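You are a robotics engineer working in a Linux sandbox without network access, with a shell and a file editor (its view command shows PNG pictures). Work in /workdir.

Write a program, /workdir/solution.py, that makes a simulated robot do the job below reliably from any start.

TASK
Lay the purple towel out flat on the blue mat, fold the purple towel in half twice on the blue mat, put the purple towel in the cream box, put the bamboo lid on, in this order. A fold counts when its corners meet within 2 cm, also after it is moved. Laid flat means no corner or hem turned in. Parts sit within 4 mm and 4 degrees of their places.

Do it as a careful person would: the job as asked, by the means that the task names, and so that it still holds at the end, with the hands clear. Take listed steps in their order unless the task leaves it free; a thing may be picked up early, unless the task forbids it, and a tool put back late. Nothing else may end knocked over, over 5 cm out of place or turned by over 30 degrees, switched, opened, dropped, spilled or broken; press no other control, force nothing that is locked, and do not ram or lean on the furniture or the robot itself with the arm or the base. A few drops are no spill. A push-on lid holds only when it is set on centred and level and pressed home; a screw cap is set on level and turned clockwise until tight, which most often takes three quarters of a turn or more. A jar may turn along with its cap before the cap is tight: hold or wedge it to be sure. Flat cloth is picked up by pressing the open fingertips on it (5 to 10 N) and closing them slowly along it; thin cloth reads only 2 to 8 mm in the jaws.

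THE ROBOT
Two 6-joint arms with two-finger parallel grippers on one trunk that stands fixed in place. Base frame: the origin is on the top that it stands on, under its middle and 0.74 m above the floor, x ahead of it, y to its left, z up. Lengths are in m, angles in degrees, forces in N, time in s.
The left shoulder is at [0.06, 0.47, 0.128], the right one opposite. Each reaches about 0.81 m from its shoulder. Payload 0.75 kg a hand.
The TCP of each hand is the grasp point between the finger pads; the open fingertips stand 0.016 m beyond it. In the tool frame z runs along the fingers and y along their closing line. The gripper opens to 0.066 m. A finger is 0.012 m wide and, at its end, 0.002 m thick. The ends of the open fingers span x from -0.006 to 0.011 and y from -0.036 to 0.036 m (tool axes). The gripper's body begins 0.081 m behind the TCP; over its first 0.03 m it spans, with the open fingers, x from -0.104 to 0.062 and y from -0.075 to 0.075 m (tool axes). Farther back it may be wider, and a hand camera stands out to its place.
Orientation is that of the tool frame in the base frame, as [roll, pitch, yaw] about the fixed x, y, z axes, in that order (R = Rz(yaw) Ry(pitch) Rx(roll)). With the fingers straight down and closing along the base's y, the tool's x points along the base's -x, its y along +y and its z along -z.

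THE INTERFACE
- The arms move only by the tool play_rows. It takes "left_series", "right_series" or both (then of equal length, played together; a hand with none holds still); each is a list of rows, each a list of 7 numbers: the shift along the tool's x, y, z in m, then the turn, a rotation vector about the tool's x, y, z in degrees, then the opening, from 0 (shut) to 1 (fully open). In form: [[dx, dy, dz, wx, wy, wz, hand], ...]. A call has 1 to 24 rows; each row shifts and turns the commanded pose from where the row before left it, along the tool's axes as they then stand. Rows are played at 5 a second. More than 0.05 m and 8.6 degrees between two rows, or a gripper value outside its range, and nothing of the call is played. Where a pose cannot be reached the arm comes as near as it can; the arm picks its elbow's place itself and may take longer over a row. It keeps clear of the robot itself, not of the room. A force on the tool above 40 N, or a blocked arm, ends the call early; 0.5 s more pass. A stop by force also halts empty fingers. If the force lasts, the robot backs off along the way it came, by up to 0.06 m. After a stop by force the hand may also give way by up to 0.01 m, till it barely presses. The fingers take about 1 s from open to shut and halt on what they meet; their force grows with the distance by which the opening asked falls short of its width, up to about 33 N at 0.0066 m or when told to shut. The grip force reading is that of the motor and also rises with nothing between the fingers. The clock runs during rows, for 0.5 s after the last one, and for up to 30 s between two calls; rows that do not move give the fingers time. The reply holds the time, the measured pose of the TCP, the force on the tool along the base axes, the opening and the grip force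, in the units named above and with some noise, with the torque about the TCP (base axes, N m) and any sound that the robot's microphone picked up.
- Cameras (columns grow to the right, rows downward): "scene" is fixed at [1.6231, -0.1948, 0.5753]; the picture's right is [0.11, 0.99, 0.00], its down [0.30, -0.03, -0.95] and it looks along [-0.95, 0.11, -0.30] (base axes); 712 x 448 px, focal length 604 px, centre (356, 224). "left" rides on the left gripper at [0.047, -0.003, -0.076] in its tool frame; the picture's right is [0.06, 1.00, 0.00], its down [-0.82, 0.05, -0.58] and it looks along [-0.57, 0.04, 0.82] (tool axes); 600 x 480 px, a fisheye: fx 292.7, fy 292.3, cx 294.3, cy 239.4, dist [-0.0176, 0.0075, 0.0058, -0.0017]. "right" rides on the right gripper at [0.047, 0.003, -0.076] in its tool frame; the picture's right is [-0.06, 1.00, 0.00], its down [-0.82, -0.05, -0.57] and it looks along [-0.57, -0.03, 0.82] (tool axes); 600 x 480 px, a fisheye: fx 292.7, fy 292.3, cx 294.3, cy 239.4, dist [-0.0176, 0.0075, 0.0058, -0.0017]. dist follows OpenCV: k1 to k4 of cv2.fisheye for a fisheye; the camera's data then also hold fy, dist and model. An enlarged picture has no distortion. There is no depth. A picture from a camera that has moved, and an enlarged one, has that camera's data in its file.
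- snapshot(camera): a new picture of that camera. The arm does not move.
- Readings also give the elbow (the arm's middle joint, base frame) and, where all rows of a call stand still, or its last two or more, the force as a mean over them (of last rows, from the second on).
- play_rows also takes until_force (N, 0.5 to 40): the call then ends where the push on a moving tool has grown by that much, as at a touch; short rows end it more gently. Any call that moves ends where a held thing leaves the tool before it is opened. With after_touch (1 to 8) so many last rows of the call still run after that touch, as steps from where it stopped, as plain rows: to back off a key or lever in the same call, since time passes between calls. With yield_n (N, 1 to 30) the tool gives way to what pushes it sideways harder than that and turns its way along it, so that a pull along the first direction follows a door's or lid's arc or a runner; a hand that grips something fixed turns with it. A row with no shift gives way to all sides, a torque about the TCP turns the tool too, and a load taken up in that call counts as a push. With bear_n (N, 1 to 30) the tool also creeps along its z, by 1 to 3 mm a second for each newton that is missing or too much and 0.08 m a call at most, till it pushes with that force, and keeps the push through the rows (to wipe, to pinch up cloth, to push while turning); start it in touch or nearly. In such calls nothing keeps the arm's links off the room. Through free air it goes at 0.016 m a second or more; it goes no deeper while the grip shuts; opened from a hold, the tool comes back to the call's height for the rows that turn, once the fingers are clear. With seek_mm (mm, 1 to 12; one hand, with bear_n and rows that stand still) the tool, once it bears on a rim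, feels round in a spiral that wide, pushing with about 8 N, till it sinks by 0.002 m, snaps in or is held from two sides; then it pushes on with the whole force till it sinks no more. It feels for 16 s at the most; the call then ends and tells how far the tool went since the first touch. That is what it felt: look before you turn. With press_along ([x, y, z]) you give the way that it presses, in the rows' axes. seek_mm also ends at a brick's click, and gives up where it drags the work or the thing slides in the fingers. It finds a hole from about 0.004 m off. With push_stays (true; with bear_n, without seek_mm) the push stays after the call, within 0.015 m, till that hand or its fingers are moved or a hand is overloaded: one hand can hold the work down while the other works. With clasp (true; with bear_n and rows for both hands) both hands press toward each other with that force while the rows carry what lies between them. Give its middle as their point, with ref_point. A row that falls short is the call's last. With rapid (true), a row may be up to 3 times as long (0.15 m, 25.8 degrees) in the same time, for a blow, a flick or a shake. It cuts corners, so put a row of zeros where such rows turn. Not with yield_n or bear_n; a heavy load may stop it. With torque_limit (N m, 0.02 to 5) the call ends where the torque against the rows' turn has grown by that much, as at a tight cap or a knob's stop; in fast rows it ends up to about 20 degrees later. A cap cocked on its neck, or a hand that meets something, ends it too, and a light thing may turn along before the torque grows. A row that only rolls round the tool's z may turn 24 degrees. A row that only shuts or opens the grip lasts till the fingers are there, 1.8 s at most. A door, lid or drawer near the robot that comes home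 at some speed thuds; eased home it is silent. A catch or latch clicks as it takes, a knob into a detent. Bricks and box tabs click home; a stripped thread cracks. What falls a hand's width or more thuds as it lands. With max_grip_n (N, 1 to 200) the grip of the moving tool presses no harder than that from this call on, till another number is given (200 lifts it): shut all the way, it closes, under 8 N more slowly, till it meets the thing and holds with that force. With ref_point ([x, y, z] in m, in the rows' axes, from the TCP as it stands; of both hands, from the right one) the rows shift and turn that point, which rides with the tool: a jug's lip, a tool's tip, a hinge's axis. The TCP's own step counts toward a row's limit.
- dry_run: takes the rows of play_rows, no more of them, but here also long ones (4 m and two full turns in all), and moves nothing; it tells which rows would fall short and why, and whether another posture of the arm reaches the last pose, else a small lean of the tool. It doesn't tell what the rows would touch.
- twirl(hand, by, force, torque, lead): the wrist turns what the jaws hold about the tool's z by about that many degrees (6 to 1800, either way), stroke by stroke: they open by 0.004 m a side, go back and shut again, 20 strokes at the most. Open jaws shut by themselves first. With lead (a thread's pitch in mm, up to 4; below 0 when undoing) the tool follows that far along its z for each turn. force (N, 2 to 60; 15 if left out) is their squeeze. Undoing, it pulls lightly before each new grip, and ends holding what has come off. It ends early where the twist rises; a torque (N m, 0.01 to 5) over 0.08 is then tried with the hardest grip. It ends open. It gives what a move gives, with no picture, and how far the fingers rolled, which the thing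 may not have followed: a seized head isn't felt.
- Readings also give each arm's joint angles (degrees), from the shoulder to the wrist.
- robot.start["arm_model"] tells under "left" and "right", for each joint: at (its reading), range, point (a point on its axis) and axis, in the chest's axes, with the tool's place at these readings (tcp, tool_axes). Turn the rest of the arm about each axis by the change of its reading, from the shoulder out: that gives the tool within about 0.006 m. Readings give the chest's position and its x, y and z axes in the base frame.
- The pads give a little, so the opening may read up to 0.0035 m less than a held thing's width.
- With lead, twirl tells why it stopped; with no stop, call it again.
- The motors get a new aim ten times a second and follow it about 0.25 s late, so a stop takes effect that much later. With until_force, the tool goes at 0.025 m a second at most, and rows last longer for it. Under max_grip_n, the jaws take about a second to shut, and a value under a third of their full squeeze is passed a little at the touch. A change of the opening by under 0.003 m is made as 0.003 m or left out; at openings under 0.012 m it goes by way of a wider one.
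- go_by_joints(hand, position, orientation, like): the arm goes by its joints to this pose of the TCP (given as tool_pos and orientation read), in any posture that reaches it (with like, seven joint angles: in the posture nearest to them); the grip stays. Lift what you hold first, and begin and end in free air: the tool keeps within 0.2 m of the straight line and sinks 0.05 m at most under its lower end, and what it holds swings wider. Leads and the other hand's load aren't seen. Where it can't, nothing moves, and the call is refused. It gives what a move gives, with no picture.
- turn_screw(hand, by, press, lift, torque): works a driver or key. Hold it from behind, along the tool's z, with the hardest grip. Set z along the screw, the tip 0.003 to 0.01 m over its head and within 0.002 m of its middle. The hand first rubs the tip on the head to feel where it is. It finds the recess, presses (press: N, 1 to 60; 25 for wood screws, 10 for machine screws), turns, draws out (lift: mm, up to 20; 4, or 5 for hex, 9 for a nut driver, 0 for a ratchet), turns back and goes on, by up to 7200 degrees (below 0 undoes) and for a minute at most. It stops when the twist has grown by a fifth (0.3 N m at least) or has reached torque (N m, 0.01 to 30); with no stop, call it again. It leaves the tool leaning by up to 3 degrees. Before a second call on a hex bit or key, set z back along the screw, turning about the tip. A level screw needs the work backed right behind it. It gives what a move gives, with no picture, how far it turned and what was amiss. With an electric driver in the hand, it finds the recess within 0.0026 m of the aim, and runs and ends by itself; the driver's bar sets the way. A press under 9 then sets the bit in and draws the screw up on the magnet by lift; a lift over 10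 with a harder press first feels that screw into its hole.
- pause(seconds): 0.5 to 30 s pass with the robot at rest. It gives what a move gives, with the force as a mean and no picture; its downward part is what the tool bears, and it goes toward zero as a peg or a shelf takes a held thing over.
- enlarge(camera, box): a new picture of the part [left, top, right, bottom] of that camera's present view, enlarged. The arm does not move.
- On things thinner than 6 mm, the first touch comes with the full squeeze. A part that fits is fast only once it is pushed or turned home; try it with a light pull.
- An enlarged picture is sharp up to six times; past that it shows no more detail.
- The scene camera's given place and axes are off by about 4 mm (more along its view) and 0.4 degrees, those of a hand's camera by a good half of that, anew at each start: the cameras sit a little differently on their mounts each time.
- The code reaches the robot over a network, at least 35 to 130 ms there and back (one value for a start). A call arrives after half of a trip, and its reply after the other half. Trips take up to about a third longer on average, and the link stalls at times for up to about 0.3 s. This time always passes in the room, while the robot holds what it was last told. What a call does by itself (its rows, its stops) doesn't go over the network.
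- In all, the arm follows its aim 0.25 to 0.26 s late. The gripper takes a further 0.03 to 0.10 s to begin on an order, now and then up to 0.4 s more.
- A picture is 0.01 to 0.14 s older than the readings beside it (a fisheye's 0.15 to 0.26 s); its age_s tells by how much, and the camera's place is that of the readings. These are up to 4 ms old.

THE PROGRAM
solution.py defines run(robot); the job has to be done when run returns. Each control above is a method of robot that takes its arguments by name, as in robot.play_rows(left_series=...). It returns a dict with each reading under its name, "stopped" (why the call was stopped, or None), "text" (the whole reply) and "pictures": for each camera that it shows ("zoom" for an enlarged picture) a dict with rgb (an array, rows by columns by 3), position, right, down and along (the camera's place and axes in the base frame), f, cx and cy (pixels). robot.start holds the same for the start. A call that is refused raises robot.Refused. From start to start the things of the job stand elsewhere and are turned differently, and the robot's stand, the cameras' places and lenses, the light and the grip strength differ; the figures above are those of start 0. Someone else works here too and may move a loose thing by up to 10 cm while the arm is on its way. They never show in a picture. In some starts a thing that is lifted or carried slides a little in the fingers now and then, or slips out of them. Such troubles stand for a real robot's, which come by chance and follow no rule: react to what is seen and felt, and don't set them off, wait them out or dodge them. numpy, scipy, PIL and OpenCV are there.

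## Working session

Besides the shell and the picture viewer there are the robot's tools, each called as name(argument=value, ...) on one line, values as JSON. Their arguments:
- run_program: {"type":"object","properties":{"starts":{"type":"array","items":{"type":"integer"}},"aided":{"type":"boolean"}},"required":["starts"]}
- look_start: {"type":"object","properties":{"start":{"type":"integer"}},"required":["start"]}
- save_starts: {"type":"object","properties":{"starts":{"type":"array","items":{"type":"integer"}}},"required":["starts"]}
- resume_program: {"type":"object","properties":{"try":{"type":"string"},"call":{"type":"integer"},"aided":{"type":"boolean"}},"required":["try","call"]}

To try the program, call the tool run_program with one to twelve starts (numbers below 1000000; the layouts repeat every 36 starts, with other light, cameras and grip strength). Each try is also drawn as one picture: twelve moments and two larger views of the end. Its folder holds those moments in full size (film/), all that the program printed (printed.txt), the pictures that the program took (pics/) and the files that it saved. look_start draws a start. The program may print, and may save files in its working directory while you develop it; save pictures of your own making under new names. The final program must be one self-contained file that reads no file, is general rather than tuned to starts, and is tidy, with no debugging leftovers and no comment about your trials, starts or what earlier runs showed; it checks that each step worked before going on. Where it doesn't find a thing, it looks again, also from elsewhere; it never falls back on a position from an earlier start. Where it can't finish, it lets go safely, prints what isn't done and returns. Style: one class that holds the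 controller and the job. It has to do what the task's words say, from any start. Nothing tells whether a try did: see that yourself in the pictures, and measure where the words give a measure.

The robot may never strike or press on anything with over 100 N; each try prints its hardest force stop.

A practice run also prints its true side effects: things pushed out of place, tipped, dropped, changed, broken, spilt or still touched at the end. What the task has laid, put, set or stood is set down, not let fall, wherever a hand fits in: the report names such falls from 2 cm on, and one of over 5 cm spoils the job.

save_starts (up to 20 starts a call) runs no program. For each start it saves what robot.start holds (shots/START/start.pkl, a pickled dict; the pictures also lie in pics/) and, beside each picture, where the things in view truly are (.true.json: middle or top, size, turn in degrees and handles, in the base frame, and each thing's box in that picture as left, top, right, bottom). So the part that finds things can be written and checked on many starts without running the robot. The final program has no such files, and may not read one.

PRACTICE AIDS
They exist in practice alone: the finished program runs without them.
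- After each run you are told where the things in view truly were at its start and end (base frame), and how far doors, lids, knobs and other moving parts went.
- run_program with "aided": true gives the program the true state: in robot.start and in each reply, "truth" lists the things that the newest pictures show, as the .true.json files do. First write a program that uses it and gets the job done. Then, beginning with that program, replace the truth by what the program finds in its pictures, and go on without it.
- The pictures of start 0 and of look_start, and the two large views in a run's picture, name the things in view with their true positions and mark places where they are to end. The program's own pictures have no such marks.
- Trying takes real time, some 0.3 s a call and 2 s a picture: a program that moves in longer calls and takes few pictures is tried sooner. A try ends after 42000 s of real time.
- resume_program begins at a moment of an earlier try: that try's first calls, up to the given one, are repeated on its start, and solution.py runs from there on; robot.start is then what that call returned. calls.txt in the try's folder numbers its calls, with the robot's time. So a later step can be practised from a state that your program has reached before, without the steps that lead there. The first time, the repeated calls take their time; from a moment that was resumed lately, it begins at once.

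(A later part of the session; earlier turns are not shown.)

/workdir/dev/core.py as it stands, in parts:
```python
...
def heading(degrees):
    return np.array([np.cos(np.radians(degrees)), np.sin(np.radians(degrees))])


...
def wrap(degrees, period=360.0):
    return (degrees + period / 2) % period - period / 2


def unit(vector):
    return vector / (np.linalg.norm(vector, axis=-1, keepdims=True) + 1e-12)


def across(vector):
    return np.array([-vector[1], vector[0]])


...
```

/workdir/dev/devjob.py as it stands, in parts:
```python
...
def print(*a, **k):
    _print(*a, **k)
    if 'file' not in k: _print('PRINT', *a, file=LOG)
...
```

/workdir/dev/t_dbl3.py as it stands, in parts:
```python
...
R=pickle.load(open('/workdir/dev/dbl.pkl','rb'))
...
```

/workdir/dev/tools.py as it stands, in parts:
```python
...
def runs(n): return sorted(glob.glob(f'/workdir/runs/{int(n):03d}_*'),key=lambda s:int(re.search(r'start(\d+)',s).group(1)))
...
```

```bash
cd /workdir; cat dev/sight.py; cat dev/devjob.py
```

```text
# ---------------------------------------------------------------- the table from above

def from_above(view, image, height=0.0, stride=1):
    """The image laid on a level plane, in the cells of PLAN."""
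    cells = PLAN[::stride, ::stride]
    return sample(image, project(view, np.dstack([cells, np.full(cells.shape[:2], height)])))


def in_sight(view):
    """The pixels that show neither the robot nor the lens's dark rim."""
    dark = ~lit(view, 0.48) & (np.hypot(view.red, view.blue) < 0.16) | ~lit(view, 0.2)
    return ~morph(morph(dark, cv2.MORPH_OPEN, 7), cv2.MORPH_DILATE, 9)


def warmth(view):
    return np.clip(view.red - view.blue, -0.04, 0.4)


def match_rectangle(plan, half, weights, where, near):
    """The best place of a rectangle in a coarse plan, as (x, y, yaw) and a score; the yaw lies near the given one.

    The weights count the plan's mean in the rectangle's middle, just inside it and just outside it."""
    span = np.arange(-np.hypot(*half) - 0.02, np.hypot(*half) + 0.02, 2 * CELL)
    span = np.concatenate([-span[span > CELL][::-1], [0], span[span > CELL]])
    offsets = np.stack(np.meshgrid(span, span, indexing="ij"), -1)
    best = (-np.inf, None)
    for yaw in near + np.arange(-48, 49, 3.0):
        depth = (half - np.abs(offsets @ turn(yaw)[:2, :2])).min(-1)
        zones = depth > 0.04, (depth > 0) & (depth < 0.014), (depth < 0) & (depth > -0.014)
        kernel = sum(weight * zone / zone.sum() for weight, zone in zip(weights, zones))
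        score = np.where(where[::2, ::2], cv2.filter2D(plan, -1, kernel, borderType=cv2.BORDER_CONSTANT), -np.inf)
        cell = np.unravel_index(score.argmax(), score.shape)
        if score[cell] > best[0]:
            best = (score[cell], np.array([*PLAN[::2, ::2][cell], yaw]))
    return best[1], best[0]


def fit_rectangle(view, image, half, pose, spread, searches, least):
    """Fit a rectangle's pose to where the image falls off outward; also gives each side's share of hits."""
    along = np.linspace(-0.88, 0.88, 32)
    ones = np.ones_like(along)
    points = np.concatenate([np.stack(pair, -1) for pair in ((ones, along), (-ones, along), (along, ones), (along, -ones))]) * half
    normals = np.repeat([[1, 0], [-1, 0], [0, 1], [0, -1]], len(along), axis=0)
    visible, guess = in_sight(view), np.array(pose, float)
    for search in searches:
        offsets = np.linspace(-search, search, 41)
        axes = axes_of(pose)
        pixels = project(view, pose[:3] + (points[:, None] + normals[:, None] * offsets[:, None]) @ axes[:, :2].T)
        way = unit(pixels[:, -1:] - pixels[:, :1])
        fall = (sample(image, pixels - way) - sample(image, pixels + way)) * (sample(visible, pixels) > 0.99)
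        peak = fall.argmax(1)[:, None]
        near = np.linalg.norm(pixels - np.take_along_axis(pixels, peak[..., None], 1), axis=-1) < 3
        weight = np.maximum(fall - 0.6 * fall.max(1, keepdims=True), 0) * near
        found = (fall.max(1) > least) & (peak[:, 0] % 40 > 0)
        if found.sum() < 15:
            return pose, np.zeros(4)
        ray = rays(view, (pixels * weight[..., None]).sum(1)[found] / weight.sum(1)[found, None])

        def misses(trial):
            axes = axes_of(trial)
            sheet = unit(np.cross(trial[:3] + points[found] @ axes[:, :2].T - view.at, normals[found, ::-1] @ axes[:, :2].T))
            return (sheet * ray).sum(1) * view.focal[0]

        def cost(trial, width):
            miss = misses(trial) / width
            return np.concatenate([np.sign(miss) * np.sqrt(np.log1p(miss**2)), (trial - guess) / spread])

        for width in (4.0, 1.0):
            pose = least_squares(cost, pose, args=(width,), x_scale=spread, max_nfev=20, ftol=1e-4).x
    found[found] = np.abs(misses(pose)) < 1.5
    return pose, found.reshape(4, -1).mean(1)


def outline_of(views, height):
    """The towel's outline as evenly spaced points, with a flag on those that border on unseen ground."""
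    towel, clear = np.zeros((2, *PLAN.shape[:2]), bool)
    for view in views:
        steep = np.linalg.norm(PLAN - view.at[:2], axis=-1) < 1.5 * (view.at[2] - height)
        mask = towel_mask(view)
        towel |= steep & (from_above(view, mask, height) > 0.5)
        clear |= steep & (from_above(view, in_sight(view) & ~mask, height) > 0.5)
    towel = morph(morph(towel & ~clear, cv2.MORPH_CLOSE, 3), cv2.MORPH_OPEN, 2)
    contours = cv2.findContours(towel.astype(np.uint8), cv2.RETR_EXTERNAL, cv2.CHAIN_APPROX_NONE)[0]
    contour = max(contours, key=cv2.contourArea, default=np.zeros((1, 1, 2), int))
    if cv2.contourArea(contour) * CELL**2 < 0.0008:
        return None
    columns, rows = contour[:, 0].T
    unseen = morph(morph(~towel & ~clear, cv2.MORPH_OPEN, 5), cv2.MORPH_DILATE, 7)[rows, columns]
    points = gaussian_filter1d(PLAN[rows, columns], 1.0, axis=0, mode="wrap")
    way = np.cumsum(np.linalg.norm(points - np.roll(points, 1, axis=0), axis=1))
    even = np.stack([np.interp(np.arange(way[0], way[-1], CELL), way, values) for values in (*points.T, unseen)], -1)
    return SimpleNamespace(points=even[:, :2], unseen=even[:, 2] > 0, area=cv2.contourArea(contour) * CELL**2)


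def corners_of(outline):
    """The outline's corners, each with its two sides and a flaw that is under 1 for a flat, square one."""
    points, count = outline.points, len(outline.points)
    back, ahead = unit(np.roll(points, 13, axis=0) - points), unit(np.roll(points, -13, axis=0) - points)
    turning = back[:, 1] * ahead[:, 0] - back[:, 0] * ahead[:, 1]
    sharpness = np.where(turning * turning.sum() > 0, (back * ahead).sum(1), -1)
    corners = []
    for index in np.nonzero((sharpness > -0.65) & (sharpness == maximum_filter1d(sharpness, 21, mode="wrap")))[0]:
        arms = [(index + way * np.arange(4, 26)) % count for way in (-1, 1)]
        middles = np.array([points[arm].mean(0) for arm in arms])
        sides = np.array([np.linalg.svd(points[arm] - middle)[2][0] for arm, middle in zip(arms, middles)])
        sides *= np.sign(((middles - points[index]) * sides).sum(1))[:, None]
        normals = sides[:, ::-1] * [-1, 1]
        meet = np.linalg.lstsq(normals, (normals * middles).sum(1), rcond=None)[0]
        bend = max(np.abs((points[arm] - middle) @ normal).max() for arm, middle, normal in zip(arms, middles, normals))
        blunt = np.linalg.norm(points - meet, axis=1).min()
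        flaw = max(abs(sides[0] @ sides[1]) / 0.3, bend / 0.0035, blunt / 0.007)
        if not outline.unseen[(index + np.arange(-8, 9)) % count].any():
            corners.append(SimpleNamespace(at=meet if flaw < 1.2 else points[index], sides=sides, flaw=flaw,
                                           inward=unit(back[index] + ahead[index]), sharpness=sharpness[index]))
    return corners


def creases_of(view, height):
    """Places and directions on the towel where its shading changes sharply, as at an edge that lies on it."""
    light = cv2.GaussianBlur(view.light, (0, 0), 1.0)
    marks = edges(light, morph(towel_mask(view), cv2.MORPH_ERODE, 9), 0.018)
    spots, ahead = (on_level(view, marks[:, :2] + step * marks[:, [3, 2]] * [-1, 1], height) for step in (0, 1))
    return np.hstack([spots, unit(ahead - spots)])


def depths_in_towel(towel, spots):
    return np.array([cv2.pointPolygonTest(towel.points.astype(np.float32), spot.tolist(), True) for spot in spots])


def quad_of(outline):
    """The outline's extreme points (near right, near left, far left, far right) and the sides between them."""
    angle = wrap(cv2.minAreaRect(outline.points.astype(np.float32))[2], 90)
    quad = np.array([outline.points[(outline.points @ heading(angle + way)).argmax()] for way in (225, 135, 45, -45)])
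    return quad, np.linalg.norm(np.roll(quad, -1, axis=0) - quad, axis=1)


def lies_flat(towel):
    quad, sides = quad_of(towel)
    corners = [corner.at for corner in corners_of(towel) if corner.flaw < 1.2]
    return (len(corners) == 4 and cKDTree(corners).query(quad)[0].max() < 0.01 and len(towel.creases) < 60
            and (np.abs(sides - FLAT * 2) < 0.011).all() and towel.area > 0.985 * FLAT[0] * FLAT[1])


def has_size(towel, size, slack):
    return (np.abs(quad_of(towel)[1] - size * 2) < slack).all() and towel.area > 0.9 * size[0] * size[1]


def top_edge(view, corner, inward, aside, height):
    """How far inward of a corner the top layer's edge lies, at some distance aside from it.

    That edge is the innermost sharp step from dark to bright, or else the outline."""
    depth, spread = np.arange(-0.02, 0.06, 0.0005), np.linspace(-0.012, 0.012, 25)[:, None]
    steps = []
    for slant in np.linspace(-0.3, 0.3, 9):
        spots = corner + aside + spread[..., None] * unit(aside) + (depth + slant * spread)[..., None] * inward
        pixels = project(view, np.dstack([spots, np.full(spots.shape[:2], height)]))
        light = sample(view.light, pixels).mean(0)
        steps.append(gaussian_filter1d(light, 2, order=1) - gaussian_filter1d(median_filter(np.gradient(light), 25), 2))
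    step = np.max(steps, axis=0)
    outline = depth[np.argmax(sample(towel_mask(view), pixels).mean(0) > 0.5)]
    found = (step == maximum_filter1d(step, 9)) & (step > EDGE_STEP) & (depth < outline + 0.045)
    return np.max(depth[found], initial=outline)


def corner_gap(view, corner, ways, height):
    """The way from the top layer's corner to the farthest corner that shows under it, along the short and long side."""
    outline = outline_of([view], height)
    if outline is None or np.linalg.norm(outline.points - corner, axis=1).min() > 0.02:
        raise Setback("the towel is not where it was")
    top = [top_edge(view, corner, ways[0], 0.035 * ways[1], height), top_edge(view, corner, ways[1], 0.022 * ways[0], height)]
    points = (outline.points - corner) @ ways.T - CELL
    points = points[np.linalg.norm(points, axis=1) < 0.035]
    return max((top - points[(points @ slope).argmin()] for slope in ((1, 0.4), (0.4, 1))), key=np.linalg.norm)


def shift_between(old, new, spot):
    """How far the outline around a spot lies from where it was seen before; None if it is not the same."""
    seen = new.points[~new.unseen & (np.linalg.norm(new.points - spot, axis=1) < 0.06)]
    if len(seen) < 12:
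        return None
    tree, shift = cKDTree(old.points), np.zeros(2)
    for _ in range(30):
        gaps, nearest = tree.query(seen - shift)
        shift += np.average(seen - shift - old.points[nearest], axis=0, weights=1 / (gaps + 0.003))
    return shift if np.linalg.norm(shift) < 0.025 and np.median(gaps) < 0.006 else None


def corner_near(view, expected, height):
    """The towel's corner that the view shows by the expected place; that place if it shows none."""
    outline = outline_of([view], height)
    found = [corner.at for corner in (corners_of(outline) if outline else []) if np.linalg.norm(corner.at - expected) < 0.035]
    return min(found, key=lambda at: np.linalg.norm(at - expected), default=expected)


def runs_on(towel, corner, way):
    """Whether a corner's side goes on as a crease where it meets other cloth, and so lies on top of it."""
    side, steps = corner.sides[(corner.sides @ way).argmax()], np.arange(0, 0.2, 0.004)
    entry = steps[np.argmax(depths_in_towel(towel, corner.at + steps[:, None] * side) > 0.009)]
    ahead, aside = ((towel.creases[:, :2] - corner.at) @ axis for axis in (side, across(side)))
    return np.sum((np.abs(ahead - entry - 0.005) < 0.015) & (np.abs(aside) < 0.012) & (np.abs(towel.creases[:, 2:] @ side) > 0.96)) > 5


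def upper_edge(towel):
    """The left and right end of the long edge that lies on top of a towel doubled along its diagonal, or None.

    It runs from a square corner on the near side to one of the tips, more often the right one."""
    found = []
    for right, left in combinations(sorted(corners_of(towel), key=lambda corner: corner.at[1]), 2):
        along, length = unit(right.at - left.at), np.linalg.norm(right.at - left.at)
        ends = (left, along), (right, -along)
        if 0.25 < abs(along[0]) < 0.76 and 0.32 < length < 0.425 and (towel.points.mean(0) - left.at) @ across(along) > 0:
            flaws = [min(end.flaw, 2) if (end.sides @ way).max() > 0.93 else 2 for end, way in ends]
            mirrored = int(along[0] < 0)
            on_top = flaws[mirrored] < 1.2 and runs_on(towel, *ends[mirrored])
            if on_top or not mirrored:
                found.append((sum(flaws) + 10 * abs(length - FLAT[0]) + mirrored - 3 * on_top, (left.at, right.at)))
    return min(found, key=lambda edge: edge[0], default=(0, None))[1]


def outer_edge(towel, way):
    """The left and right end of an open towel's far (way 1) or near (-1) edge; None unless it is a long one."""
    quad = quad_of(towel)[0]
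    squares = [corner.at for corner in corners_of(towel) if corner.flaw < 1.2]
    left, right = (next((at for at in squares if np.linalg.norm(at - end) < 0.01), end) for end in quad[[2, 3] if way > 0 else [1, 0]])
    return (left, right) if 0.325 < np.linalg.norm(right - left) < 0.425 else None


def hanging_length(view, top):
    """How far the towel hangs below a point, as the scene camera sees it."""
    side, z = np.meshgrid(np.arange(-0.2, 0.2, CELL), np.arange(0, top[2], CELL))
    plane = np.dstack([top[:2] + side[..., None] * across(unit(top[:2] - view.at[:2])), z])
    mask = morph(sample(towel_mask(view, 0.28), project(view, plane)) > 0.5, cv2.MORPH_CLOSE, 5)
    count, labels, stats, _ = cv2.connectedComponentsWithStats(mask.astype(np.uint8))
    if count < 2:
        raise Setback("the towel does not hang from the hand")
    return np.clip(top[2] - z[labels == 1 + stats[1:, 4].argmax()].min() + 0.018, 0.24, 0.44)


def depth_in(pose, points):
    """How far points lie inside the outline of the box or the lid; negative outside it."""
    return (CASE_HALF - np.abs((points - pose[:2]) @ turn(pose[3])[:2, :2])).min(-1)


def left_wall(box):
    return box[:2] + CASE_HALF * [[1, 1], [-1, 1]] @ turn(box[3])[:2, :2].T


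def fit_box(view, guess, slant=0.5):
    """The rim's pose: first by the walls' colour, then by the bright rim around the opening."""
    spread = np.array([0.01, 0.01, 0.005, 3, slant, slant])
    pose, _ = fit_rectangle(view, warmth(view), CASE_HALF - 0.002, guess, spread, (0.015, 0.006), 0.02)
    return fit_rectangle(view, -view.light, OPENING_HALF, pose, spread / 2, (0.005, 0.003), 0.03)


def fit_lid(view, guess):
    spread = np.array([0.01, 0.01, 0.01, 3, 3, 3])
    return fit_rectangle(view, view.red - view.blue, CASE_HALF, guess, spread, (0.02, 0.008, 0.004), 0.02)


import os, sys, time, pickle, re, traceback
np.set_printoptions(precision=4, suppress=True, linewidth=220)
START = int(re.search(r'start(\d+)', os.getcwd()).group(1))
LOG = open('log.txt', 'w', buffering=1)
def say(*a): print(*a, file=LOG)
_print = print
def print(*a, **k):
    _print(*a, **k)
    if 'file' not in k: _print('PRINT', *a, file=LOG)
def r3(a, n=3): return np.round(np.asarray(a, float), n).tolist()
CAP = 640
class Spy:
    def __init__(s, robot, n=0):
        s._r = robot; s.start = robot.start; s.Refused = robot.Refused; s.n = n; s.truth = robot.start.get('truth'); s.calls = []; s.t = robot.start.get('t', 0); s.known = {}; s.lidlog = False
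    def __getattr__(s, name):
        def f(**k):
            t = time.time()
            if s.t > CAP: raise KeyboardInterrupt('cap')
            try: r = getattr(s._r, name)(**k)
            except s.Refused as e:
                say('REFUSED', name, e); raise
            s.n += 1; s.t = r.get('t', s.t)
            if r.get('truth'):
                s.truth = r['truth']
                for th in r['truth']: s.known[th['name']] = th
            s.calls.append((name, k, {a: b for a, b in r.items() if a not in ('pictures', 'text')} | {'offsets': dict(s.job.offsets)}))
            if name == 'play_rows' and s.lidlog:
                say('      lid', *[(t['centre'], t['yaw'], t['tilt']) for t in r.get('truth') or [] if t['name'] in ('bamboo lid', 'cream box') and 'centre' in t])
            if name == 'play_rows':
                hs = [h for h in HANDS if h + '_series' in k]
                say(f'    #{s.n} t{r["t"]} w{time.time()-t:.0f} n{len(k[hs[0]+"_series"])}', *[f"|{h[0]} {r[h+'_tool_pos']} {r[h+'_orientation']} F{r[h+'_contact_force']} o{r[h+'_opening']} g{r[h+'_finger_force']}" for h in hs], (r['stopped'] or '')[:90],
                    *[l[:200] for l in r['text'].split('\n') if 'reach' in l or 'sound' in l or 'hear' in l])
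            return r
        return f
class Dev(TowelJob):
    def __init__(s, robot, n=0):
        super().__init__(Spy(robot, n)); s.views = []; s.notes = []; s.robot.job = s
    def err(s, h): return error_model(h, *read_pose(s.reading, h)) @ s.offsets[h]
    def tw(s):
        t = s.robot.known.get('purple towel')
        return '' if t is None else f"corners {r3(t['own_corners'])} open {t.get('lies_open')}"
    def picture(s, camera):
        v = super().picture(camera)
        if camera == 'scene':
            say(f'    #{s.robot.n} scene v{len(s.views)}'); s.keep('scene', v)
        return v
    def look(s, hand, *a, **k):
        t = time.process_time()
        v = super().look(hand, *a, **k)
        say(f'    #{s.robot.n} look', hand, f'v{len(s.views)}', v.exact, (s.err(hand)[:3] * 1000).round(1), np.degrees(s.err(hand)[3:]).round(1), 'th', r3(np.degrees(s.offsets[hand][:6]),1), r3(s.offsets[hand][6:]*1000,0), 'pose', s.pose(hand).round(3), f'cpu {time.process_time()-t:.1f}')
        s.keep(hand, v); return v
    def keep(s, name, v):
        s.views.append(dict(name=name, call=s.robot.n, step=getattr(s, '_step', ''), rgb=v.rgb, at=v.at.copy(), axes=v.axes, focal=v.focal, centre=v.centre, fisheye=v.fisheye, cast=s.cast.get(name, (0, 0)), truth=s.robot.truth,
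                            poses={h: s.pose(h) for h in HANDS}, mat=None if s.mat is None else s.mat.copy(), box=s.box, reading={a: b for a, b in s.reading.items() if a not in ('pictures', 'text')}, error={h: s.err(h) for h in HANDS}, offsets=dict(s.offsets)))
    def state(s): return {k: v for k, v in vars(s).items() if k not in ('robot', 'views', 'reading', 'notes', 'box_seen')}
    def progress(s, towel, *a):
        r = super().progress(towel, *a)
        quad, sides = quad_of(towel)
        say('  PROGRESS', a, '->', r, 'quad', r3(quad), 'sides', r3(sides), 'area', round(towel.area, 4), 'unseen', int(towel.unseen.sum()), 'creases', len(towel.creases), 'flaws', r3([c.flaw for c in corners_of(towel)], 1))
        say('  TRUTH', s.tw())
        s.notes.append(('towel', s.robot.n, len(s.views), towel, r))
        return r
    def corners_meet(s, towel, indices, folds, *a):
        s.notes.append(('meet', s.robot.n, len(s.views), towel, (indices, folds)))
        r = super().corners_meet(towel, indices, folds, *a); say('  MEET', r, folds, 'sides', r3(quad_of(towel)[1]), s.overreach, s.tw()); return r
    def box_moved(s):
        r = super().box_moved(); say('  MOVED?', r, [(t['centre'], t['yaw']) for n, t in s.robot.known.items() if n == 'cream box']); return r
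    def save(s): pickle.dump((s.views, s.robot.calls), open('log.pkl', 'wb')); pickle.dump(s.notes, open('notes.pkl', 'wb'))
def _logged(name):
    def f(s, *a, **k):
        say(f'STEP {name} at #{s.robot.n} t{s.robot.t} v{len(s.views)}')
        os.makedirs('states', exist_ok=True); pickle.dump((s.state(), a), open(f'states/{s.robot.n}_{name}.pkl', 'wb'))
        before, s._step = getattr(s, '_step', ''), name
        s.robot.lidlog |= name == 'grip_knob'
        try: return getattr(TowelJob, name)(s, *a, **k)
        except Setback as e:
            say(f'SETBACK in {name}: {e}'); raise
        finally:
            s._step = before
            if name in ('find_box', 'put_lid_on', 'grip_knob', 'work_in'):
                say('  BOX', r3(s.box, 4) if s.box is not None else None, 'lid', r3(s.lid, 4) if s.lid is not None else None, [(n, {k: v for k, v in t.items() if k in ('centre', 'middle', 'turn', 'turn_deg', 'yaw', 'tilt')}) for n, t in s.robot.known.items() if n in ('cream box', 'bamboo lid')])
            if name == 'put_in_box': say('  INBOX', s.tw())
            if name in ('spread', 'fold_across', 'fold_along', 'put_in_box', 'put_lid_on'): s.save()
    return f
for _n in 'find_mat find_box survey make_room spread shake_out hang_by_tip take_tail lay_by_diagonal lay_out fold_across fold_along put_in_box scoop release_stack put_lid_on grip_knob work_in put_lid_back recover'.split():
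    if hasattr(TowelJob, _n): setattr(Dev, _n, _logged(_n))
_fit_rectangle = fit_rectangle
def fit_rectangle(view, image, half, pose, *a):
    p, h = _fit_rectangle(view, image, half, pose, *a); say('      fit', r3(p[:3], 4), r3(p[3:], 2), r3(h, 2)); return p, h
_corner_gap = corner_gap
def corner_gap(*a):
    r = _corner_gap(*a); say('  GAP', r3(r * 1000, 1), round(1000 * np.linalg.norm(r), 1)); return r
def run(robot):
    j = Dev(robot)
    try: experiment(j)
    except (Exception, KeyboardInterrupt):
        traceback.print_exc(limit=-3); traceback.print_exc(file=LOG)
    say('END', j.robot.t); j.save()
def experiment(j): j.run()
```

```bash
cd /workdir/dev; cat t_rel.py; ls ../runs | tail -40 | tr '\n' ' '; python t_rel.py 059 061 062 063 064 065 2>&1 | tail -120
```

```text
exec(open('/workdir/dev/t_fold.py').read().split("if __name__")[0])
def rel(n,s):
    V,C=L(n,s); S=steps(n,s); f=lambda a: str((np.asarray(a)*1000).round().astype(int).tolist()).replace(', ',' ')
    for k,(nm,a) in enumerate(S):
        if nm!='scoop': continue
        b=next((x for m,x in S[k+1:] if m in ('survey','put_lid_on','recover','find_box')),len(C)); O=None; seen=False
        print('--',n,s,a)
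        for i in range(a,min(b,len(C))):
            c=C[i]; P=corners(c)
            if c[0]!='play_rows' or P is None or 'right_series' not in c[1]: continue
            if O is None: O=np.argsort(P[:,2])
            seen|=c[2]['right_opening']<0.06
            if (not seen and (C[i+1][0]!='play_rows' or C[i+1][2]['right_opening']>0.06)) or (tip(c,'right')[2]>0.11 and c[2]['right_opening']<0.06 and tip(c,'right')[2]<0.2) or (0.03<tip(c,'right')[2]<0.11 and c[2]['right_opening']<0.06): continue
            P=P[O]; tcp,ax=read_pose(c[2],'right'); e=error_model('right',tcp,ax)@c[2]['offsets']['right']; ax=rotation(e[3:])@ax
            w=unit(ax[:2,1]); R=np.array([[w[0],w[1],0],[-w[1],w[0],0],[0,0,1]])
            print(i+1,f"o{c[2]['right_opening']*1000:.1f} tilt {np.degrees(np.arcsin(ax[2,1])):.0f} tip{f(tip(c,'right'))} bottom-tip(in,side,z){f((P[0]-tip(c,'right'))@R.T)} rel{f((P[1:]-P[0])@R.T)} spread {1000*np.linalg.norm(P[:,None,:2]-P[:,:2],axis=-1).max():.0f}")
if __name__=='__main__':
    for n in sys.argv[1:]:
        for d in runs(n): rel(int(n),int(d.split('start')[1]))
042_start33 043_start33 044_start33 045_start33 046_start34 046_start35 046_start7 046_start8 047_start8 048_start8 049_start8 050_start8 051_start10 051_start15 051_start34 051_start35 052_start15 053_start36 053_start37 053_start38 053_start39 054_start15 055_start15 056_start15 057_start15 058_start15 059_start40 059_start41 059_start42 059_start43 060_start42 061_start42 062_start42 063_start42 064_start42 065_start44 065_start45 065_start46 065_start47 066_start42 -- 59 41 169
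176 o66.0 tilt 19 tip[260 -38 12] bottom-tip(in,side,z)[-7 68 -9] rel[[-8 4 6] [-17 2 11] [-11 1 21]] spread 17
177 o15.2 tilt 28 tip[262 -6 9] bottom-tip(in,side,z)[-29 57 -3] rel[[-7 0 4] [-11 -7 7] [0 3 35]] spread 15
179 o14.6 tilt 41 tip[262 69 243] bottom-tip(in,side,z)[-26 55 -16] rel[[-4 5 4] [-7 0 8] [1 14 30]] spread 16
186 o8.7 tilt 21 tip[266 -266 28] bottom-tip(in,side,z)[-28 39 -17] rel[[-8 -9 5] [-3 -2 12] [6 13 41]] spread 26
187 o13.3 tilt 20 tip[266 -266 23] bottom-tip(in,side,z)[-30 42 -13] rel[[-9 -11 4] [-4 -2 11] [6 11 42]] spread 26
188 o66.0 tilt 9 tip[285 -267 12] bottom-tip(in,side,z)[-12 46 -1] rel[[-8 -2 4] [-1 8 12] [3 -1 35]] spread 12
189 o65.7 tilt 2 tip[284 -272 69] bottom-tip(in,side,z)[-19 52 -61] rel[[-9 -1 5] [-2 8 10] [1 3 19]] spread 11
-- 59 42 166
173 o66.0 tilt 19 tip[272 -74 12] bottom-tip(in,side,z)[-15 57 -9] rel[[-8 1 6] [-15 7 10] [-6 -2 21]] spread 17
174 o11.7 tilt 28 tip[278 -47 10] bottom-tip(in,side,z)[-35 45 3] rel[[-4 -3 8] [-10 1 12] [20 7 43]] spread 30
176 o10.7 tilt 35 tip[279 31 247] bottom-tip(in,side,z)[-30 47 -7] rel[[1 5 6] [-5 9 10] [22 12 44]] spread 27
184 o12.5 tilt 20 tip[355 -282 22] bottom-tip(in,side,z)[-39 31 5] rel[[4 -7 8] [-3 6 1] [20 24 32]] spread 35
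185 o66.0 tilt 8 tip[375 -277 13] bottom-tip(in,side,z)[-13 38 19] rel[[4 -5 10] [-3 11 9] [20 17 26]] spread 28
186 o66.0 tilt 3 tip[373 -280 63] bottom-tip(in,side,z)[-32 44 -52] rel[[2 -10 4] [5 12 -3] [14 18 12]] spread 30
-- 59 43 167
175 o66.0 tilt 19 tip[282 -65 12] bottom-tip(in,side,z)[-17 70 -9] rel[[-8 -1 6] [-13 -1 11] [-3 -2 22]] spread 13
176 o12.0 tilt 29 tip[290 -33 12] bottom-tip(in,side,z)[-38 49 -9] rel[[-3 -4 7] [-8 -4 17] [12 15 46]] spread 28
178 o11.2 tilt 37 tip[284 39 245] bottom-tip(in,side,z)[-29 49 -28] rel[[-1 6 14] [-6 9 20] [12 25 57]] spread 28
186 o13.7 tilt 20 tip[366 -283 26] bottom-tip(in,side,z)[-42 38 -1] rel[[7 9 8] [2 8 12] [23 16 52]] spread 28
187 o66.0 tilt 8 tip[383 -281 11] bottom-tip(in,side,z)[-34 42 -1] rel[[8 10 9] [2 14 13] [9 13 32]] spread 16
188 o65.7 tilt 3 tip[382 -286 62] bottom-tip(in,side,z)[-42 46 -54] rel[[9 10 8] [4 14 11] [11 12 28]] spread 16
-- 61 42 1
9 o66.0 tilt 19 tip[250 -70 12] bottom-tip(in,side,z)[-19 35 -9] rel[[-8 1 6] [-15 6 10] [-6 -2 21]] spread 17
10 o11.4 tilt 29 tip[254 -38 12] bottom-tip(in,side,z)[-8 34 -3] rel[[-5 -1 9] [-16 2 13] [-10 1 45]] spread 16
11 o10.7 tilt 31 tip[250 34 227] bottom-tip(in,side,z)[-7 31 -5] rel[[-6 0 9] [-16 5 14] [-11 4 46]] spread 17
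18 o10.4 tilt 20 tip[371 -297 29] bottom-tip(in,side,z)[-10 26 -4] rel[[2 5 10] [-8 9 20] [3 11 48]] spread 12
21 o13.5 tilt 20 tip[371 -297 26] bottom-tip(in,side,z)[-12 26 -3] rel[[2 4 9] [-8 8 18] [6 11 49]] spread 14
22 o65.8 tilt 4 tip[393 -296 15] bottom-tip(in,side,z)[0 25 -3] rel[[-12 7 16] [-16 14 20] [-1 13 41]] spread 22
23 o65.5 tilt 3 tip[391 -297 66] bottom-tip(in,side,z)[-23 27 -57] rel[[-7 -1 2] [-13 5 4] [-4 9 22]] spread 14
-- 62 42 1
8 o66.0 tilt 19 tip[240 -74 12] bottom-tip(in,side,z)[-14 25 -9] rel[[-8 1 6] [-15 7 10] [-6 -2 21]] spread 17
9 o11.4 tilt 29 tip[245 -41 13] bottom-tip(in,side,z)[-9 24 -7] rel[[-2 -1 12] [-13 6 16] [-11 1 47]] spread 14
10 o10.7 tilt 29 tip[240 37 224] bottom-tip(in,side,z)[-9 20 -6] rel[[-1 2 14] [-12 8 17] [-10 3 48]] spread 14
20 o13.3 tilt 20 tip[369 -305 26] bottom-tip(in,side,z)[-10 19 -5] rel[[4 -1 12] [-5 9 17] [2 9 45]] spread 13
21 o66.0 tilt 4 tip[390 -303 15] bottom-tip(in,side,z)[-10 22 -4] rel[[-5 2 3] [-6 13 7] [20 16 28]] spread 28
22 o66.0 tilt 3 tip[388 -306 62] bottom-tip(in,side,z)[-27 12 -54] rel[[-7 -2 1] [-11 7 4] [3 13 24]] spread 18
-- 63 42 1
9 o66.0 tilt 19 tip[250 -68 12] bottom-tip(in,side,z)[-20 35 -9] rel[[-8 1 4] [-15 5 9] [-5 -2 22]] spread 16
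10 o13.0 tilt 29 tip[253 -37 11] bottom-tip(in,side,z)[-8 34 -3] rel[[-4 -1 3] [-17 1 6] [-12 0 45]] spread 17
11 o12.0 tilt 32 tip[251 34 229] bottom-tip(in,side,z)[-5 33 -5] rel[[-6 -1 4] [-17 3 7] [-15 3 47]] spread 17
14 o11.2 tilt 20 tip[372 -299 30] bottom-tip(in,side,z)[-8 28 -12] rel[[0 0 11] [-12 3 17] [-4 9 54]] spread 12
17 o13.5 tilt 20 tip[371 -300 23] bottom-tip(in,side,z)[-9 28 -10] rel[[2 0 9] [-8 4 12] [-1 9 54]] spread 11
18 o66.0 tilt 8 tip[391 -292 13] bottom-tip(in,side,z)[-2 32 -5] rel[[-3 2 4] [-15 10 0] [-7 16 25]] spread 18
21 o65.5 tilt 3 tip[388 -294 65] bottom-tip(in,side,z)[-10 35 -57] rel[[-5 3 3] [-16 12 0] [-9 14 18]] spread 20
-- 64 42 1
9 o66.0 tilt 19 tip[251 -70 12] bottom-tip(in,side,z)[-18 36 -9] rel[[-8 1 6] [-15 6 10] [-6 -2 21]] spread 17
10 o11.7 tilt 29 tip[255 -39 11] bottom-tip(in,side,z)[-11 34 -6] rel[[-4 0 12] [-13 3 15] [-7 1 49]] spread 14
11 o10.7 tilt 31 tip[250 34 227] bottom-tip(in,side,z)[-10 32 -7] rel[[-4 1 12] [-13 5 14] [-9 4 48]] spread 14
14 o10.7 tilt 21 tip[374 -299 26] bottom-tip(in,side,z)[-12 25 -5] rel[[2 6 9] [-7 8 16] [4 11 49]] spread 12
17 o13.8 tilt 20 tip[375 -299 21] bottom-tip(in,side,z)[-12 27 -6] rel[[2 4 10] [-8 5 17] [4 10 51]] spread 13
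18 o66.0 tilt 8 tip[396 -290 15] bottom-tip(in,side,z)[9 28 -6] rel[[-13 3 24] [-18 11 29] [2 8 50]] spread 21
21 o65.8 tilt 3 tip[394 -292 66] bottom-tip(in,side,z)[-7 37 -58] rel[[-5 2 3] [-12 9 2] [-5 11 20]] spread 16
-- 65 44 173
180 o66.0 tilt 18 tip[247 -16 11] bottom-tip(in,side,z)[-29 38 -7] rel[[-6 0 6] [-1 -1 11] [6 -1 17]] spread 12
181 o12.5 tilt 29 tip[251 19 8] bottom-tip(in,side,z)[-23 29 -3] rel[[-3 4 7] [-8 2 19] [0 5 40]] spread 9
183 o11.4 tilt 44 tip[250 97 245] bottom-tip(in,side,z)[-18 30 -12] rel[[-6 6 7] [-12 6 14] [-10 12 42]] spread 16
191 o13.8 tilt 19 tip[373 -245 22] bottom-tip(in,side,z)[-19 35 -5] rel[[-2 5 9] [-4 4 18] [8 11 43]] spread 14
192 o66.0 tilt 8 tip[390 -243 11] bottom-tip(in,side,z)[-28 36 -3] rel[[-3 5 5] [6 8 15] [38 14 32]] spread 42
193 o66.0 tilt 3 tip[390 -250 59] bottom-tip(in,side,z)[-34 29 -51] rel[[-3 4 5] [3 8 12] [19 16 18]] spread 25
-- 65 45 173
181 o66.0 tilt 19 tip[268 12 11] bottom-tip(in,side,z)[-21 46 -8] rel[[-7 -1 6] [-7 -4 13] [6 -13 23]] spread 18
182 o12.9 tilt 29 tip[271 49 9] bottom-tip(in,side,z)[-12 40 -3] rel[[-6 -2 2] [-14 2 32] [4 -6 44]] spread 20
184 o12.6 tilt 50 tip[271 117 245] bottom-tip(in,side,z)[-5 37 -15] rel[[-6 0 1] [-22 10 25] [-13 4 45]] spread 24
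191 o11.1 tilt 20 tip[411 -221 30] bottom-tip(in,side,z)[-8 28 -4] rel[[-5 0 5] [-11 0 28] [7 0 44]] spread 18
192 o13.8 tilt 20 tip[409 -221 18] bottom-tip(in,side,z)[-9 29 -2] rel[[-5 1 5] [-10 0 29] [9 -1 44]] spread 19
193 o66.0 tilt 8 tip[430 -221 13] bottom-tip(in,side,z)[-6 34 -2] rel[[-5 2 4] [-3 5 14] [18 -7 41]] spread 24
194 o66.0 tilt 3 tip[427 -224 61] bottom-tip(in,side,z)[-21 29 -53] rel[[-5 2 3] [-6 3 9] [7 0 28]] spread 14
-- 65 46 166
174 o65.8 tilt 20 tip[245 -9 14] bottom-tip(in,side,z)[-25 41 -10] rel[[-7 -3 4] [-7 -3 13] [7 3 16]] spread 15
175 o13.0 tilt 28 tip[247 21 10] bottom-tip(in,side,z)[-14 34 -5] rel[[-4 -4 0] [-9 1 19] [11 9 48]] spread 22
177 o12.4 tilt 45 tip[247 90 245] bottom-tip(in,side,z)[-9 33 -15] rel[[-4 -5 0] [-13 5 16] [-2 17 48]] spread 22
185 o12.5 tilt 20 tip[334 -249 21] bottom-tip(in,side,z)[-17 28 -4] rel[[-3 -5 0] [-4 3 20] [30 4 53]] spread 34
186 o66.0 tilt 9 tip[352 -244 12] bottom-tip(in,side,z)[-16 35 2] rel[[-6 -1 2] [-4 2 13] [46 -11 53]] spread 53
187 o66.0 tilt 3 tip[349 -248 64] bottom-tip(in,side,z)[-26 32 -56] rel[[-8 -3 2] [-9 -3 8] [8 14 18]] spread 24
-- 65 46 415
Traceback (most recent call last):
  File "/workdir/dev/t_rel.py", line 19, in <module>
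    for d in runs(n): rel(int(n),int(d.split('start')[1]))
                      ~~~^^^^^^^^^^^^^^^^^^^^^^^^^^^^^^^^^
  File "/workdir/dev/t_rel.py", line 13, in rel
    if (not seen and (C[i+1][0]!='play_rows' or C[i+1][2]['right_opening']>0.06)) or (tip(c,'right')[2]>0.11 and c[2]['right_opening']<0.06 and tip(c,'right')[2]<0.2) or (0.03<tip(c,'right')[2]<0.11 and c[2]['right_opening']<0.06): continue
                      ~^^^^^
IndexError: list index out of range
```

```bash
cd /workdir/dev; cat x_body.py; cat variants.json; cat t_fold.py; cat tools.py
```

```text
import json
k = int(open('/workdir/dev/k.txt').read()); open('/workdir/dev/k.txt', 'w').write(str(k + 1))
P = json.load(open('/workdir/dev/variants.json')); print('VARIANT', P['list'][k]); P = P['base'] | P['list'][k]
Z = []
def rep(tag, way):
    c = true(); R = np.array([[way[0], way[1], 0], [-way[1], way[0], 0], [0, 0, 1]]); t = j.robot.known['purple towel']
    print(tag, f"o{j.reading['right_opening']*1000:.1f}", 'tip', f(j.pose('right')[:3]), 'bottom-tip', f((c[0] - j.pose('right')[:3]) @ R.T), 'rel(in,side,z)', f((c[1:] - c[0]) @ R.T), 'mid', f(t['centre']), 'top', t['top_z'], 'spread', round(1000 * np.linalg.norm(c[:, None, :2] - c[:, :2], axis=-1).max()))
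def zoom(tag, at, half=70):
    j.reading = j.robot.pause(seconds=0.5); j.just_moved = False
    q = project(j.box_seen, np.array(at)); box = [int(q[0] - half), int(q[1] - 0.75 * half), int(q[0] + half), int(q[1] + 0.75 * half)]
    Z.append((tag, j.robot.enlarge(camera='scene', box=box)['pictures']['zoom']['rgb'])); pickle.dump(Z, open('zoom.pkl', 'wb'))
def scoop(edge, inward, bite):
    def pose(height): return pinning(np.array([*edge + bite * inward, height]), inward, FULL_OPENING, SCOOP_TILTS[0])[:6]
    j.travel({"right": pose(0.08)})
    edge = j.found_again("right", towel, edge, 0.018)
    j.settle({"right": pose(0.036)}, 0.003)
    j.move({"right": [pose(4 * LAYER)]})
    j.play({"right": [[*j.pose("right"), 1.0]] * 4}, bear_n=6); rep('pressed', long)
    pin = j.inner_tip("right", FULL_OPENING)
    rows = [pinning(pin, inward, *stage) for stage in zip(np.linspace(FULL_OPENING, STACK_HELD, 13), SCOOP_TILTS)][1:]
    j.play({"right": [*rows, [*rows[-1][:6], 0]]}, bear_n=6)
    j.holding.add("right")

near_right, near_left, far_left, far_right = quad_of(towel)[0]
long = unit(near_left + far_left - near_right - far_right); edge = near_right + P['side'] * unit(far_right - near_right)
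inward = heading(bearing(long) - P['diag'])
rep('start', long)
way0 = -heading(j.box[3]); way = heading(bearing(way0) - P['diag'] + P['rot']); middle = j.box[:2] + P['mid'] * across(way); home = edge + 0.1 * inward
scoop(edge, inward, P['bite']); rep('pinched', long); zoom('pinched', [*edge, 0.03], 80)
j.carry_stack(home, inward, [(-0.048, 0.055), (-0.02, 0.1), (0.05, 0.2), (0.05, 0.3)]); rep('hanging', long); zoom('hanging', [*home, 0.2], 130)
LAY = P['laying']
j.carry_stack(middle, way, LAY[:2]); rep('over', way0); zoom('over', [*middle, 0.1], 130)
j.carry_stack(middle, way, LAY[2:4]); rep('half', way0); zoom('half', [*middle, 0.06], 110)
j.carry_stack(middle, way, LAY[4:]); rep('laid', way0); zoom('laid', [*middle, 0.04], 90)
j.play({'right': [[*j.pose('right'), STACK_HELD / FULL_OPENING]] * 5}, bear_n=P['f']); rep('down', way0)
j.let_down('right', way, STACK_HELD, (P['o1'], P['t1']), bear_n=P['f']); rep('open', way0); zoom('open', [*middle, 0.04], 90)
pin = j.inner_tip('right', P['o1'])
j.move({'right': [pinning(pin + [*-out * way, rise], way, P['o1'], tilt) for out, rise, tilt in P['exit']]}); rep('up', way0)
v = j.find_box(); Z.append(('end', v.rgb)); pickle.dump(Z, open('zoom.pkl', 'wb')); rep('end', way0)
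t2 = outline_of([v], 0.026); print('depth', depth_in(j.box, t2.points).min(), quad_of(t2)[1], j.corners_meet(t2, {'right': 3}, 2)); Z.append(('meet', j.views[-1]['rgb'])); pickle.dump(Z, open('zoom.pkl', 'wb'))
b = j.robot.known['cream box']; R = np.array([way0, across(way0)]); print('in box: mid', f(R @ (np.array(j.robot.known['purple towel']['centre'][:2]) - b['centre'][:2])), 'corner', f(R @ (true()[:, :2].mean(0) - b['centre'][:2])), 'box', b['centre'], 'quad', f((quad_of(t2)[0] - j.box[:2]) @ R.T))
{"base": {"side": 0.0, "diag": 37, "bite": 0.056, "mid": 0.0, "rot": 0, "f": 4, "t1": 7, "o1": 0.066, "exit": [[0, 0.003, 2], [0, 0.06, 2]],
 "laying": [[0.09, 0.3], [0.09, 0.235], [0.06, 0.19], [0.0, 0.13], [-0.05, 0.083], [-0.064, 0.06], [-0.053, 0.025]]}, "list": [{}, {}]}
exec(open('/workdir/dev/tools.py').read())
def steps(n,s):
    out=[]
    for l in open(f'/workdir/runs/{n:03d}_start{s}/log.txt'):
        m=re.match(r'STEP (\w+) at #(\d+)',l)
        if m: out.append((m.group(1),int(m.group(2))))
    return out
def corners(c):
    t=[t for t in (c[2].get('truth') or []) if t['name']=='purple towel']
    return np.array(t[0]['own_corners']) if t else None
def tip(c,h):
    tcp,ax=read_pose(c[2],h); e=error_model(h,tcp,ax)@c[2]['offsets'][h] if 'offsets' in c[2] else np.zeros(6)
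    return tcp+e[:3]+(rotation(e[3:])@ax)[:,2]*TCP_TO_TIP
def matoff(V):
    t=next(t for t in (tr(e,'blue mat') for e in V) if t); return np.r_[V[-1]['mat'][:2]-np.array(t['top'][:2]),0]
def trace(n,s,name):
    V,C=L(n,s); S=steps(n,s); off=matoff(V); base=V[0]['call']-1 if V[0]['call']>len(C) else 0
    for k,(nm,a) in enumerate(S):
        if nm!=name: continue
        b=next((x for m,x in S[k+1:] if m in ('survey','put_lid_on','recover')),len(C))
        print('--',n,s,name,a)
        for i in range(a,min(b,len(C))):
            c=C[i]
            if c[0]!='play_rows': continue
            hs=[h for h in HANDS if h+'_series' in c[1]]; P=corners(c)
            print(i+1,*[f"{h[0]}{((tip(c,h)-off)*1000).round().astype(int).tolist()} o{c[2][h+'_opening']*1000:.1f}" for h in hs],None if P is None else str((P*1000).round().astype(int).tolist()).replace(', ',' '))
if __name__=='__main__':
    for d in runs(sys.argv[1]):
        s=int(d.split('start')[1])
        if len(sys.argv)<4 or str(s) in sys.argv[3:]: trace(int(sys.argv[1]),s,sys.argv[2])
exec(open('/workdir/dev/core.py').read())
exec('def sheet'+open('/workdir/dev/cam.py').read().split('def sheet')[1])
import pickle,glob,os,re,sys,time
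np.set_printoptions(precision=4,suppress=True,linewidth=200)
def runs(n): return sorted(glob.glob(f'/workdir/runs/{int(n):03d}_*'),key=lambda s:int(re.search(r'start(\d+)',s).group(1)))
def load(d): return pickle.load(open(d+'/log.pkl','rb'))
def toview(e):
    pic=dict(rgb=e['rgb'],position=e['at'],right=e['axes'][:,0],down=e['axes'][:,1],along=e['axes'][:,2],f=e['focal'][0],fy=e['focal'][1],cx=e['centre'][0],cy=e['centre'][1])
    if e['fisheye'] is not None: pic.update(model='fisheye',dist=e['fisheye'])
    return make_view(pic,e['cast'])
def label(im,t):
    im=np.ascontiguousarray(im); cv2.putText(im,str(t),(4,16),0,.55,(0,0,0),3); cv2.putText(im,str(t),(4,16),0,.55,(255,255,0),1); return im
def topv(v,x0=.08,x1=.6,y0=-.2,y1=.62,res=.0015,z=.003,img=None):
    X,Y=np.meshgrid(np.arange(x0,x1,res),np.arange(y0,y1,res),indexing='ij')
    return sample(v.rgb if img is None else img,project(v,np.stack([X,Y,0*X+z],-1))).astype(np.uint8)
def crop(v,c=(.33,.2,.15),half=.36,size=(400,300)):
    q=project(v,np.array(c)); s=half*v.focal[0]/np.linalg.norm(v.at-c)
    k=size[0]/(2*s); M=np.array([[k,0,size[0]/2-k*q[0]],[0,k,size[1]/2-k*q[1]]])
    return cv2.warpAffine(v.rgb,M,size,flags=cv2.INTER_CUBIC)
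def tcorners(e):
    t=[t for t in (e['truth'] or []) if t['name']=='purple towel']
    return np.array(t[0]['own_corners']) if t else None
exec(open('/workdir/dev/sight.py').read())
def L(n,s): return load(f'/workdir/runs/{n:03d}_start{s}')
def tr(e,name):
    t=[t for t in (e['truth'] or []) if t['name']==name]
    return t[-1] if t else None
def show(V,idx,cols=3,size=None):
    sheet([label(V[i]['rgb'].copy() if size is None else cv2.resize(V[i]['rgb'],size,interpolation=cv2.INTER_AREA),f"{i} {V[i]['name']} {V[i].get('step','')}") for i in idx],cols)
def draw(v,pose,half=CASE_HALF,im=None,col=(255,0,0)):
    im=v.rgb.copy() if im is None else im
    t=np.linspace(-1,1,33); o=np.ones_like(t)
    P=np.concatenate([np.stack(p,-1) for p in ((o,t),(-o,t),(t,o),(t,-o))])*half
    for q in project(v,pose[:3]+P@axes_of(pose)[:,:2].T): cv2.circle(im,(int(round(q[0])),int(round(q[1]))),1,col,-1)
    return im
```

```bash
cd /workdir/dev; cat > t_all.py <<'EOF'
exec(open('/workdir/dev/t_fold.py').read().split("if __name__")[0])
import ast
f=lambda a: str((np.asarray(a)*1000).round().astype(int).tolist()).replace(', ',' ')
def table(n,s):
    txt=open(f'/workdir/runs/{n:03d}_start{s}/log.txt').read().split('\n'); gaps=[]
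    for l in txt:
        if l.startswith('  GAP'): gaps.append(l[6:].strip())
        m=re.match(r'  MEET (\w+) (\d) sides (\[.*?\]) (\[.*?\]) corners (\[\[.*\]\])',l)
        if not m: continue
        P=np.array(ast.literal_eval(m.group(5))); sides=ast.literal_eval(m.group(3))
        if m.group(2)=='1':
            o=np.argsort(P[:,1]); R,Lf=P[o[:2]],P[o[2:]]; R=R[np.argsort(R[:,2])]; Lf=Lf[np.argsort(Lf[:,2])]
            al=unit(R[0,:2]-Lf[0,:2]); M=np.array([al,-across(al)])
            print(n,s,'F1',m.group(1),'B-A (right,over): left',f(M@(Lf[1]-Lf[0])[:2]),'right',f(M@(R[1]-R[0])[:2]),f(sides),gaps)
        else:
            P=P[np.argsort(P[:,2])]; inbox=P[0,1]<-0.15 and sides[0]<sides[1]
            if inbox:
                yaw=[x for x in txt if 'MOVED?' in x][-1]; yaw=float(re.findall(r'\], (-?[\d.]+)\)\]',yaw)[-1]); w=-heading(wrap(yaw-90,180) if abs(wrap(yaw,180))>45 else wrap(yaw,180))
            else: w=np.array([0,1.])
            M=np.array([w,across(w)])
            print(n,s,'  BOX' if inbox else ' F2',m.group(1),'(in,out)',f((P[1:,:2]-P[0,:2])@M.T),'z',f(P[:,2]),'spread',round(1000*np.linalg.norm(P[:,None,:2]-P[:,:2],axis=-1).max()),f(sides),gaps)
        gaps=[]
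for n in sys.argv[1:]:
    for d in runs(n): table(int(n),int(d.split('start')[1]))
EOF
python t_all.py 053 059 065; grep -E "MEET" ../runs/059_start41/log.txt | head -3
```

```text
53 37 F1 True B-A (right,over): left [11 0] right [9 0] [396 141 390 138] ['[-2.2, 12.4] 12.6', '[-4.0, -2.6] 4.7']
53 37  F2 True (in,out) [[-8 2] [-13 0] [-7 0]] z [3 9 14 27] spread 13 [192 141 184 144] ['[-2.4, 6.2] 6.7']
53 37   BOX False (in,out) [[13 6] [12 5] [17 6]] z [8 13 19 29] spread 18 [147 178 141 180] ['[-1.8, 21.2] 21.3']
53 38 F1 True B-A (right,over): left [12 1] right [8 -2] [395 140 391 136] ['[-1.7, 12.8] 12.9', '[1.8, -4.4] 4.7']
53 38  F2 False (in,out) [[-6 -1] [-1 -9] [11 -17]] z [3 11 17 32] spread 23 [189 139 174 148] ['[6.7, 17.4] 18.6']
53 39 F1 True B-A (right,over): left [11 0] right [8 0] [395 140 394 136] ['[-6.2, 13.0] 14.4', '[-8.2, -1.3] 8.3']
53 39  F2 True (in,out) [[-8 4] [-9 2] [1 -7]] z [3 10 16 30] spread 14 [189 143 182 138] ['[4.6, 9.4] 10.5']
53 39   BOX False (in,out) [[-8 2] [7 7] [16 4]] z [8 17 19 29] spread 24 [144 186 135 199] ['[-2.9, 28.8] 28.9']
59 40 F1 True B-A (right,over): left [17 2] right [13 -4] [399 140 389 136] ['[-1.2, 15.4] 15.5', '[-1.2, -5.6] 5.7']
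59 40  F2 False (in,out) [[-9 0] [-3 1] [7 -11]] z [4 10 16 25] spread 19 [191 139 190 138] ['[3.3, 20.4] 20.6']
59 41 F1 True B-A (right,over): left [11 2] right [10 2] [392 140 389 142] ['[-2.9, 11.6] 11.9', '[-2.5, -4.0] 4.7']
59 41  F2 True (in,out) [[-8 4] [-17 2] [-11 1]] z [3 9 14 24] spread 17 [194 143 190 142] ['[-1.2, 7.2] 7.3']
59 41   BOX True (in,out) [[-9 -1] [-2 8] [1 3]] z [8 13 18 27] spread 11 [146 183 138 187] ['[-5.5, 13.6] 14.7']
59 42 F1 True B-A (right,over): left [13 2] right [10 -4] [397 140 391 132] ['[-2.7, 14.4] 14.6', '[-1.3, -5.2] 5.4']
59 42  F2 True (in,out) [[-8 1] [-15 8] [-6 -2]] z [3 9 13 24] spread 17 [193 144 187 142] ['[2.6, 10.9] 11.2']
59 42   BOX True (in,out) [[-5 -12] [-3 -22] [9 5]] z [8 11 15 24] spread 30 [146 182 138 179] ['[-8.4, 15.9] 18.0']
59 43 F1 True B-A (right,over): left [12 1] right [10 -4] [404 139 388 136] ['[-3.3, 12.7] 13.1', '[-1.2, -5.7] 5.8']
59 43  F2 True (in,out) [[-8 -1] [-13 0] [-3 -2]] z [3 9 14 25] spread 13 [193 143 186 140] ['[-1.9, 11.0] 11.1']
59 43   BOX True (in,out) [[9 10] [4 14] [11 12]] z [8 16 19 36] spread 16 [145 184 135 181] ['[1.3, 13.1] 13.2']
65 44 F1 True B-A (right,over): left [14 -1] right [8 -3] [397 140 387 134] ['[2.3, 13.8] 14.0', '[-6.0, -3.3] 6.9']
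65 44  F2 True (in,out) [[-5 0] [0 -1] [7 -1]] z [4 10 15 21] spread 12 [189 141 182 144] ['[-3.1, 12.1] 12.5']
  MEET True 1 sides [0.392, 0.14, 0.389, 0.142] [0.0, 0.0] corners [[0.197, -0.084, 0.019], [0.204, 0.311, 0.016], [0.206, 0.322, 0.004], [0.199, -0.074, 0.009]] open 0.52
  MEET True 2 sides [0.194, 0.143, 0.19, 0.142] [0.0, 0.0] corners [[0.187, -0.051, 0.009], [0.189, -0.06, 0.014], [0.19, -0.054, 0.024], [0.191, -0.043, 0.003]] open 0.27
  MEET True 2 sides [0.146, 0.183, 0.138, 0.187] [0.0, 0.0] corners [[0.306, -0.326, 0.013], [0.298, -0.334, 0.018], [0.296, -0.329, 0.027], [0.297, -0.326, 0.008]] open 0.25Traceback (most recent call last):
  File "/workdir/dev/t_all.py", line 24, in <module>
    for d in runs(n): table(int(n),int(d.split('start')[1]))
                      ~~~~~^^^^^^^^^^^^^^^^^^^^^^^^^^^^^^^^^
  File "/workdir/dev/t_all.py", line 18, in table
    yaw=[x for x in txt if 'MOVED?' in x][-1]; yaw=float(re.findall(r'\], (-?[\d.]+)\)\]',yaw)[-1]); w=-heading(wrap(yaw-90,180) if abs(wrap(yaw,180))>45 else wrap(yaw,180))
                                                         ~~~~~~~~~~~~~~~~~~~~~~~~~~~~~~~~~~~~~^^^^
IndexError: list index out of range
```

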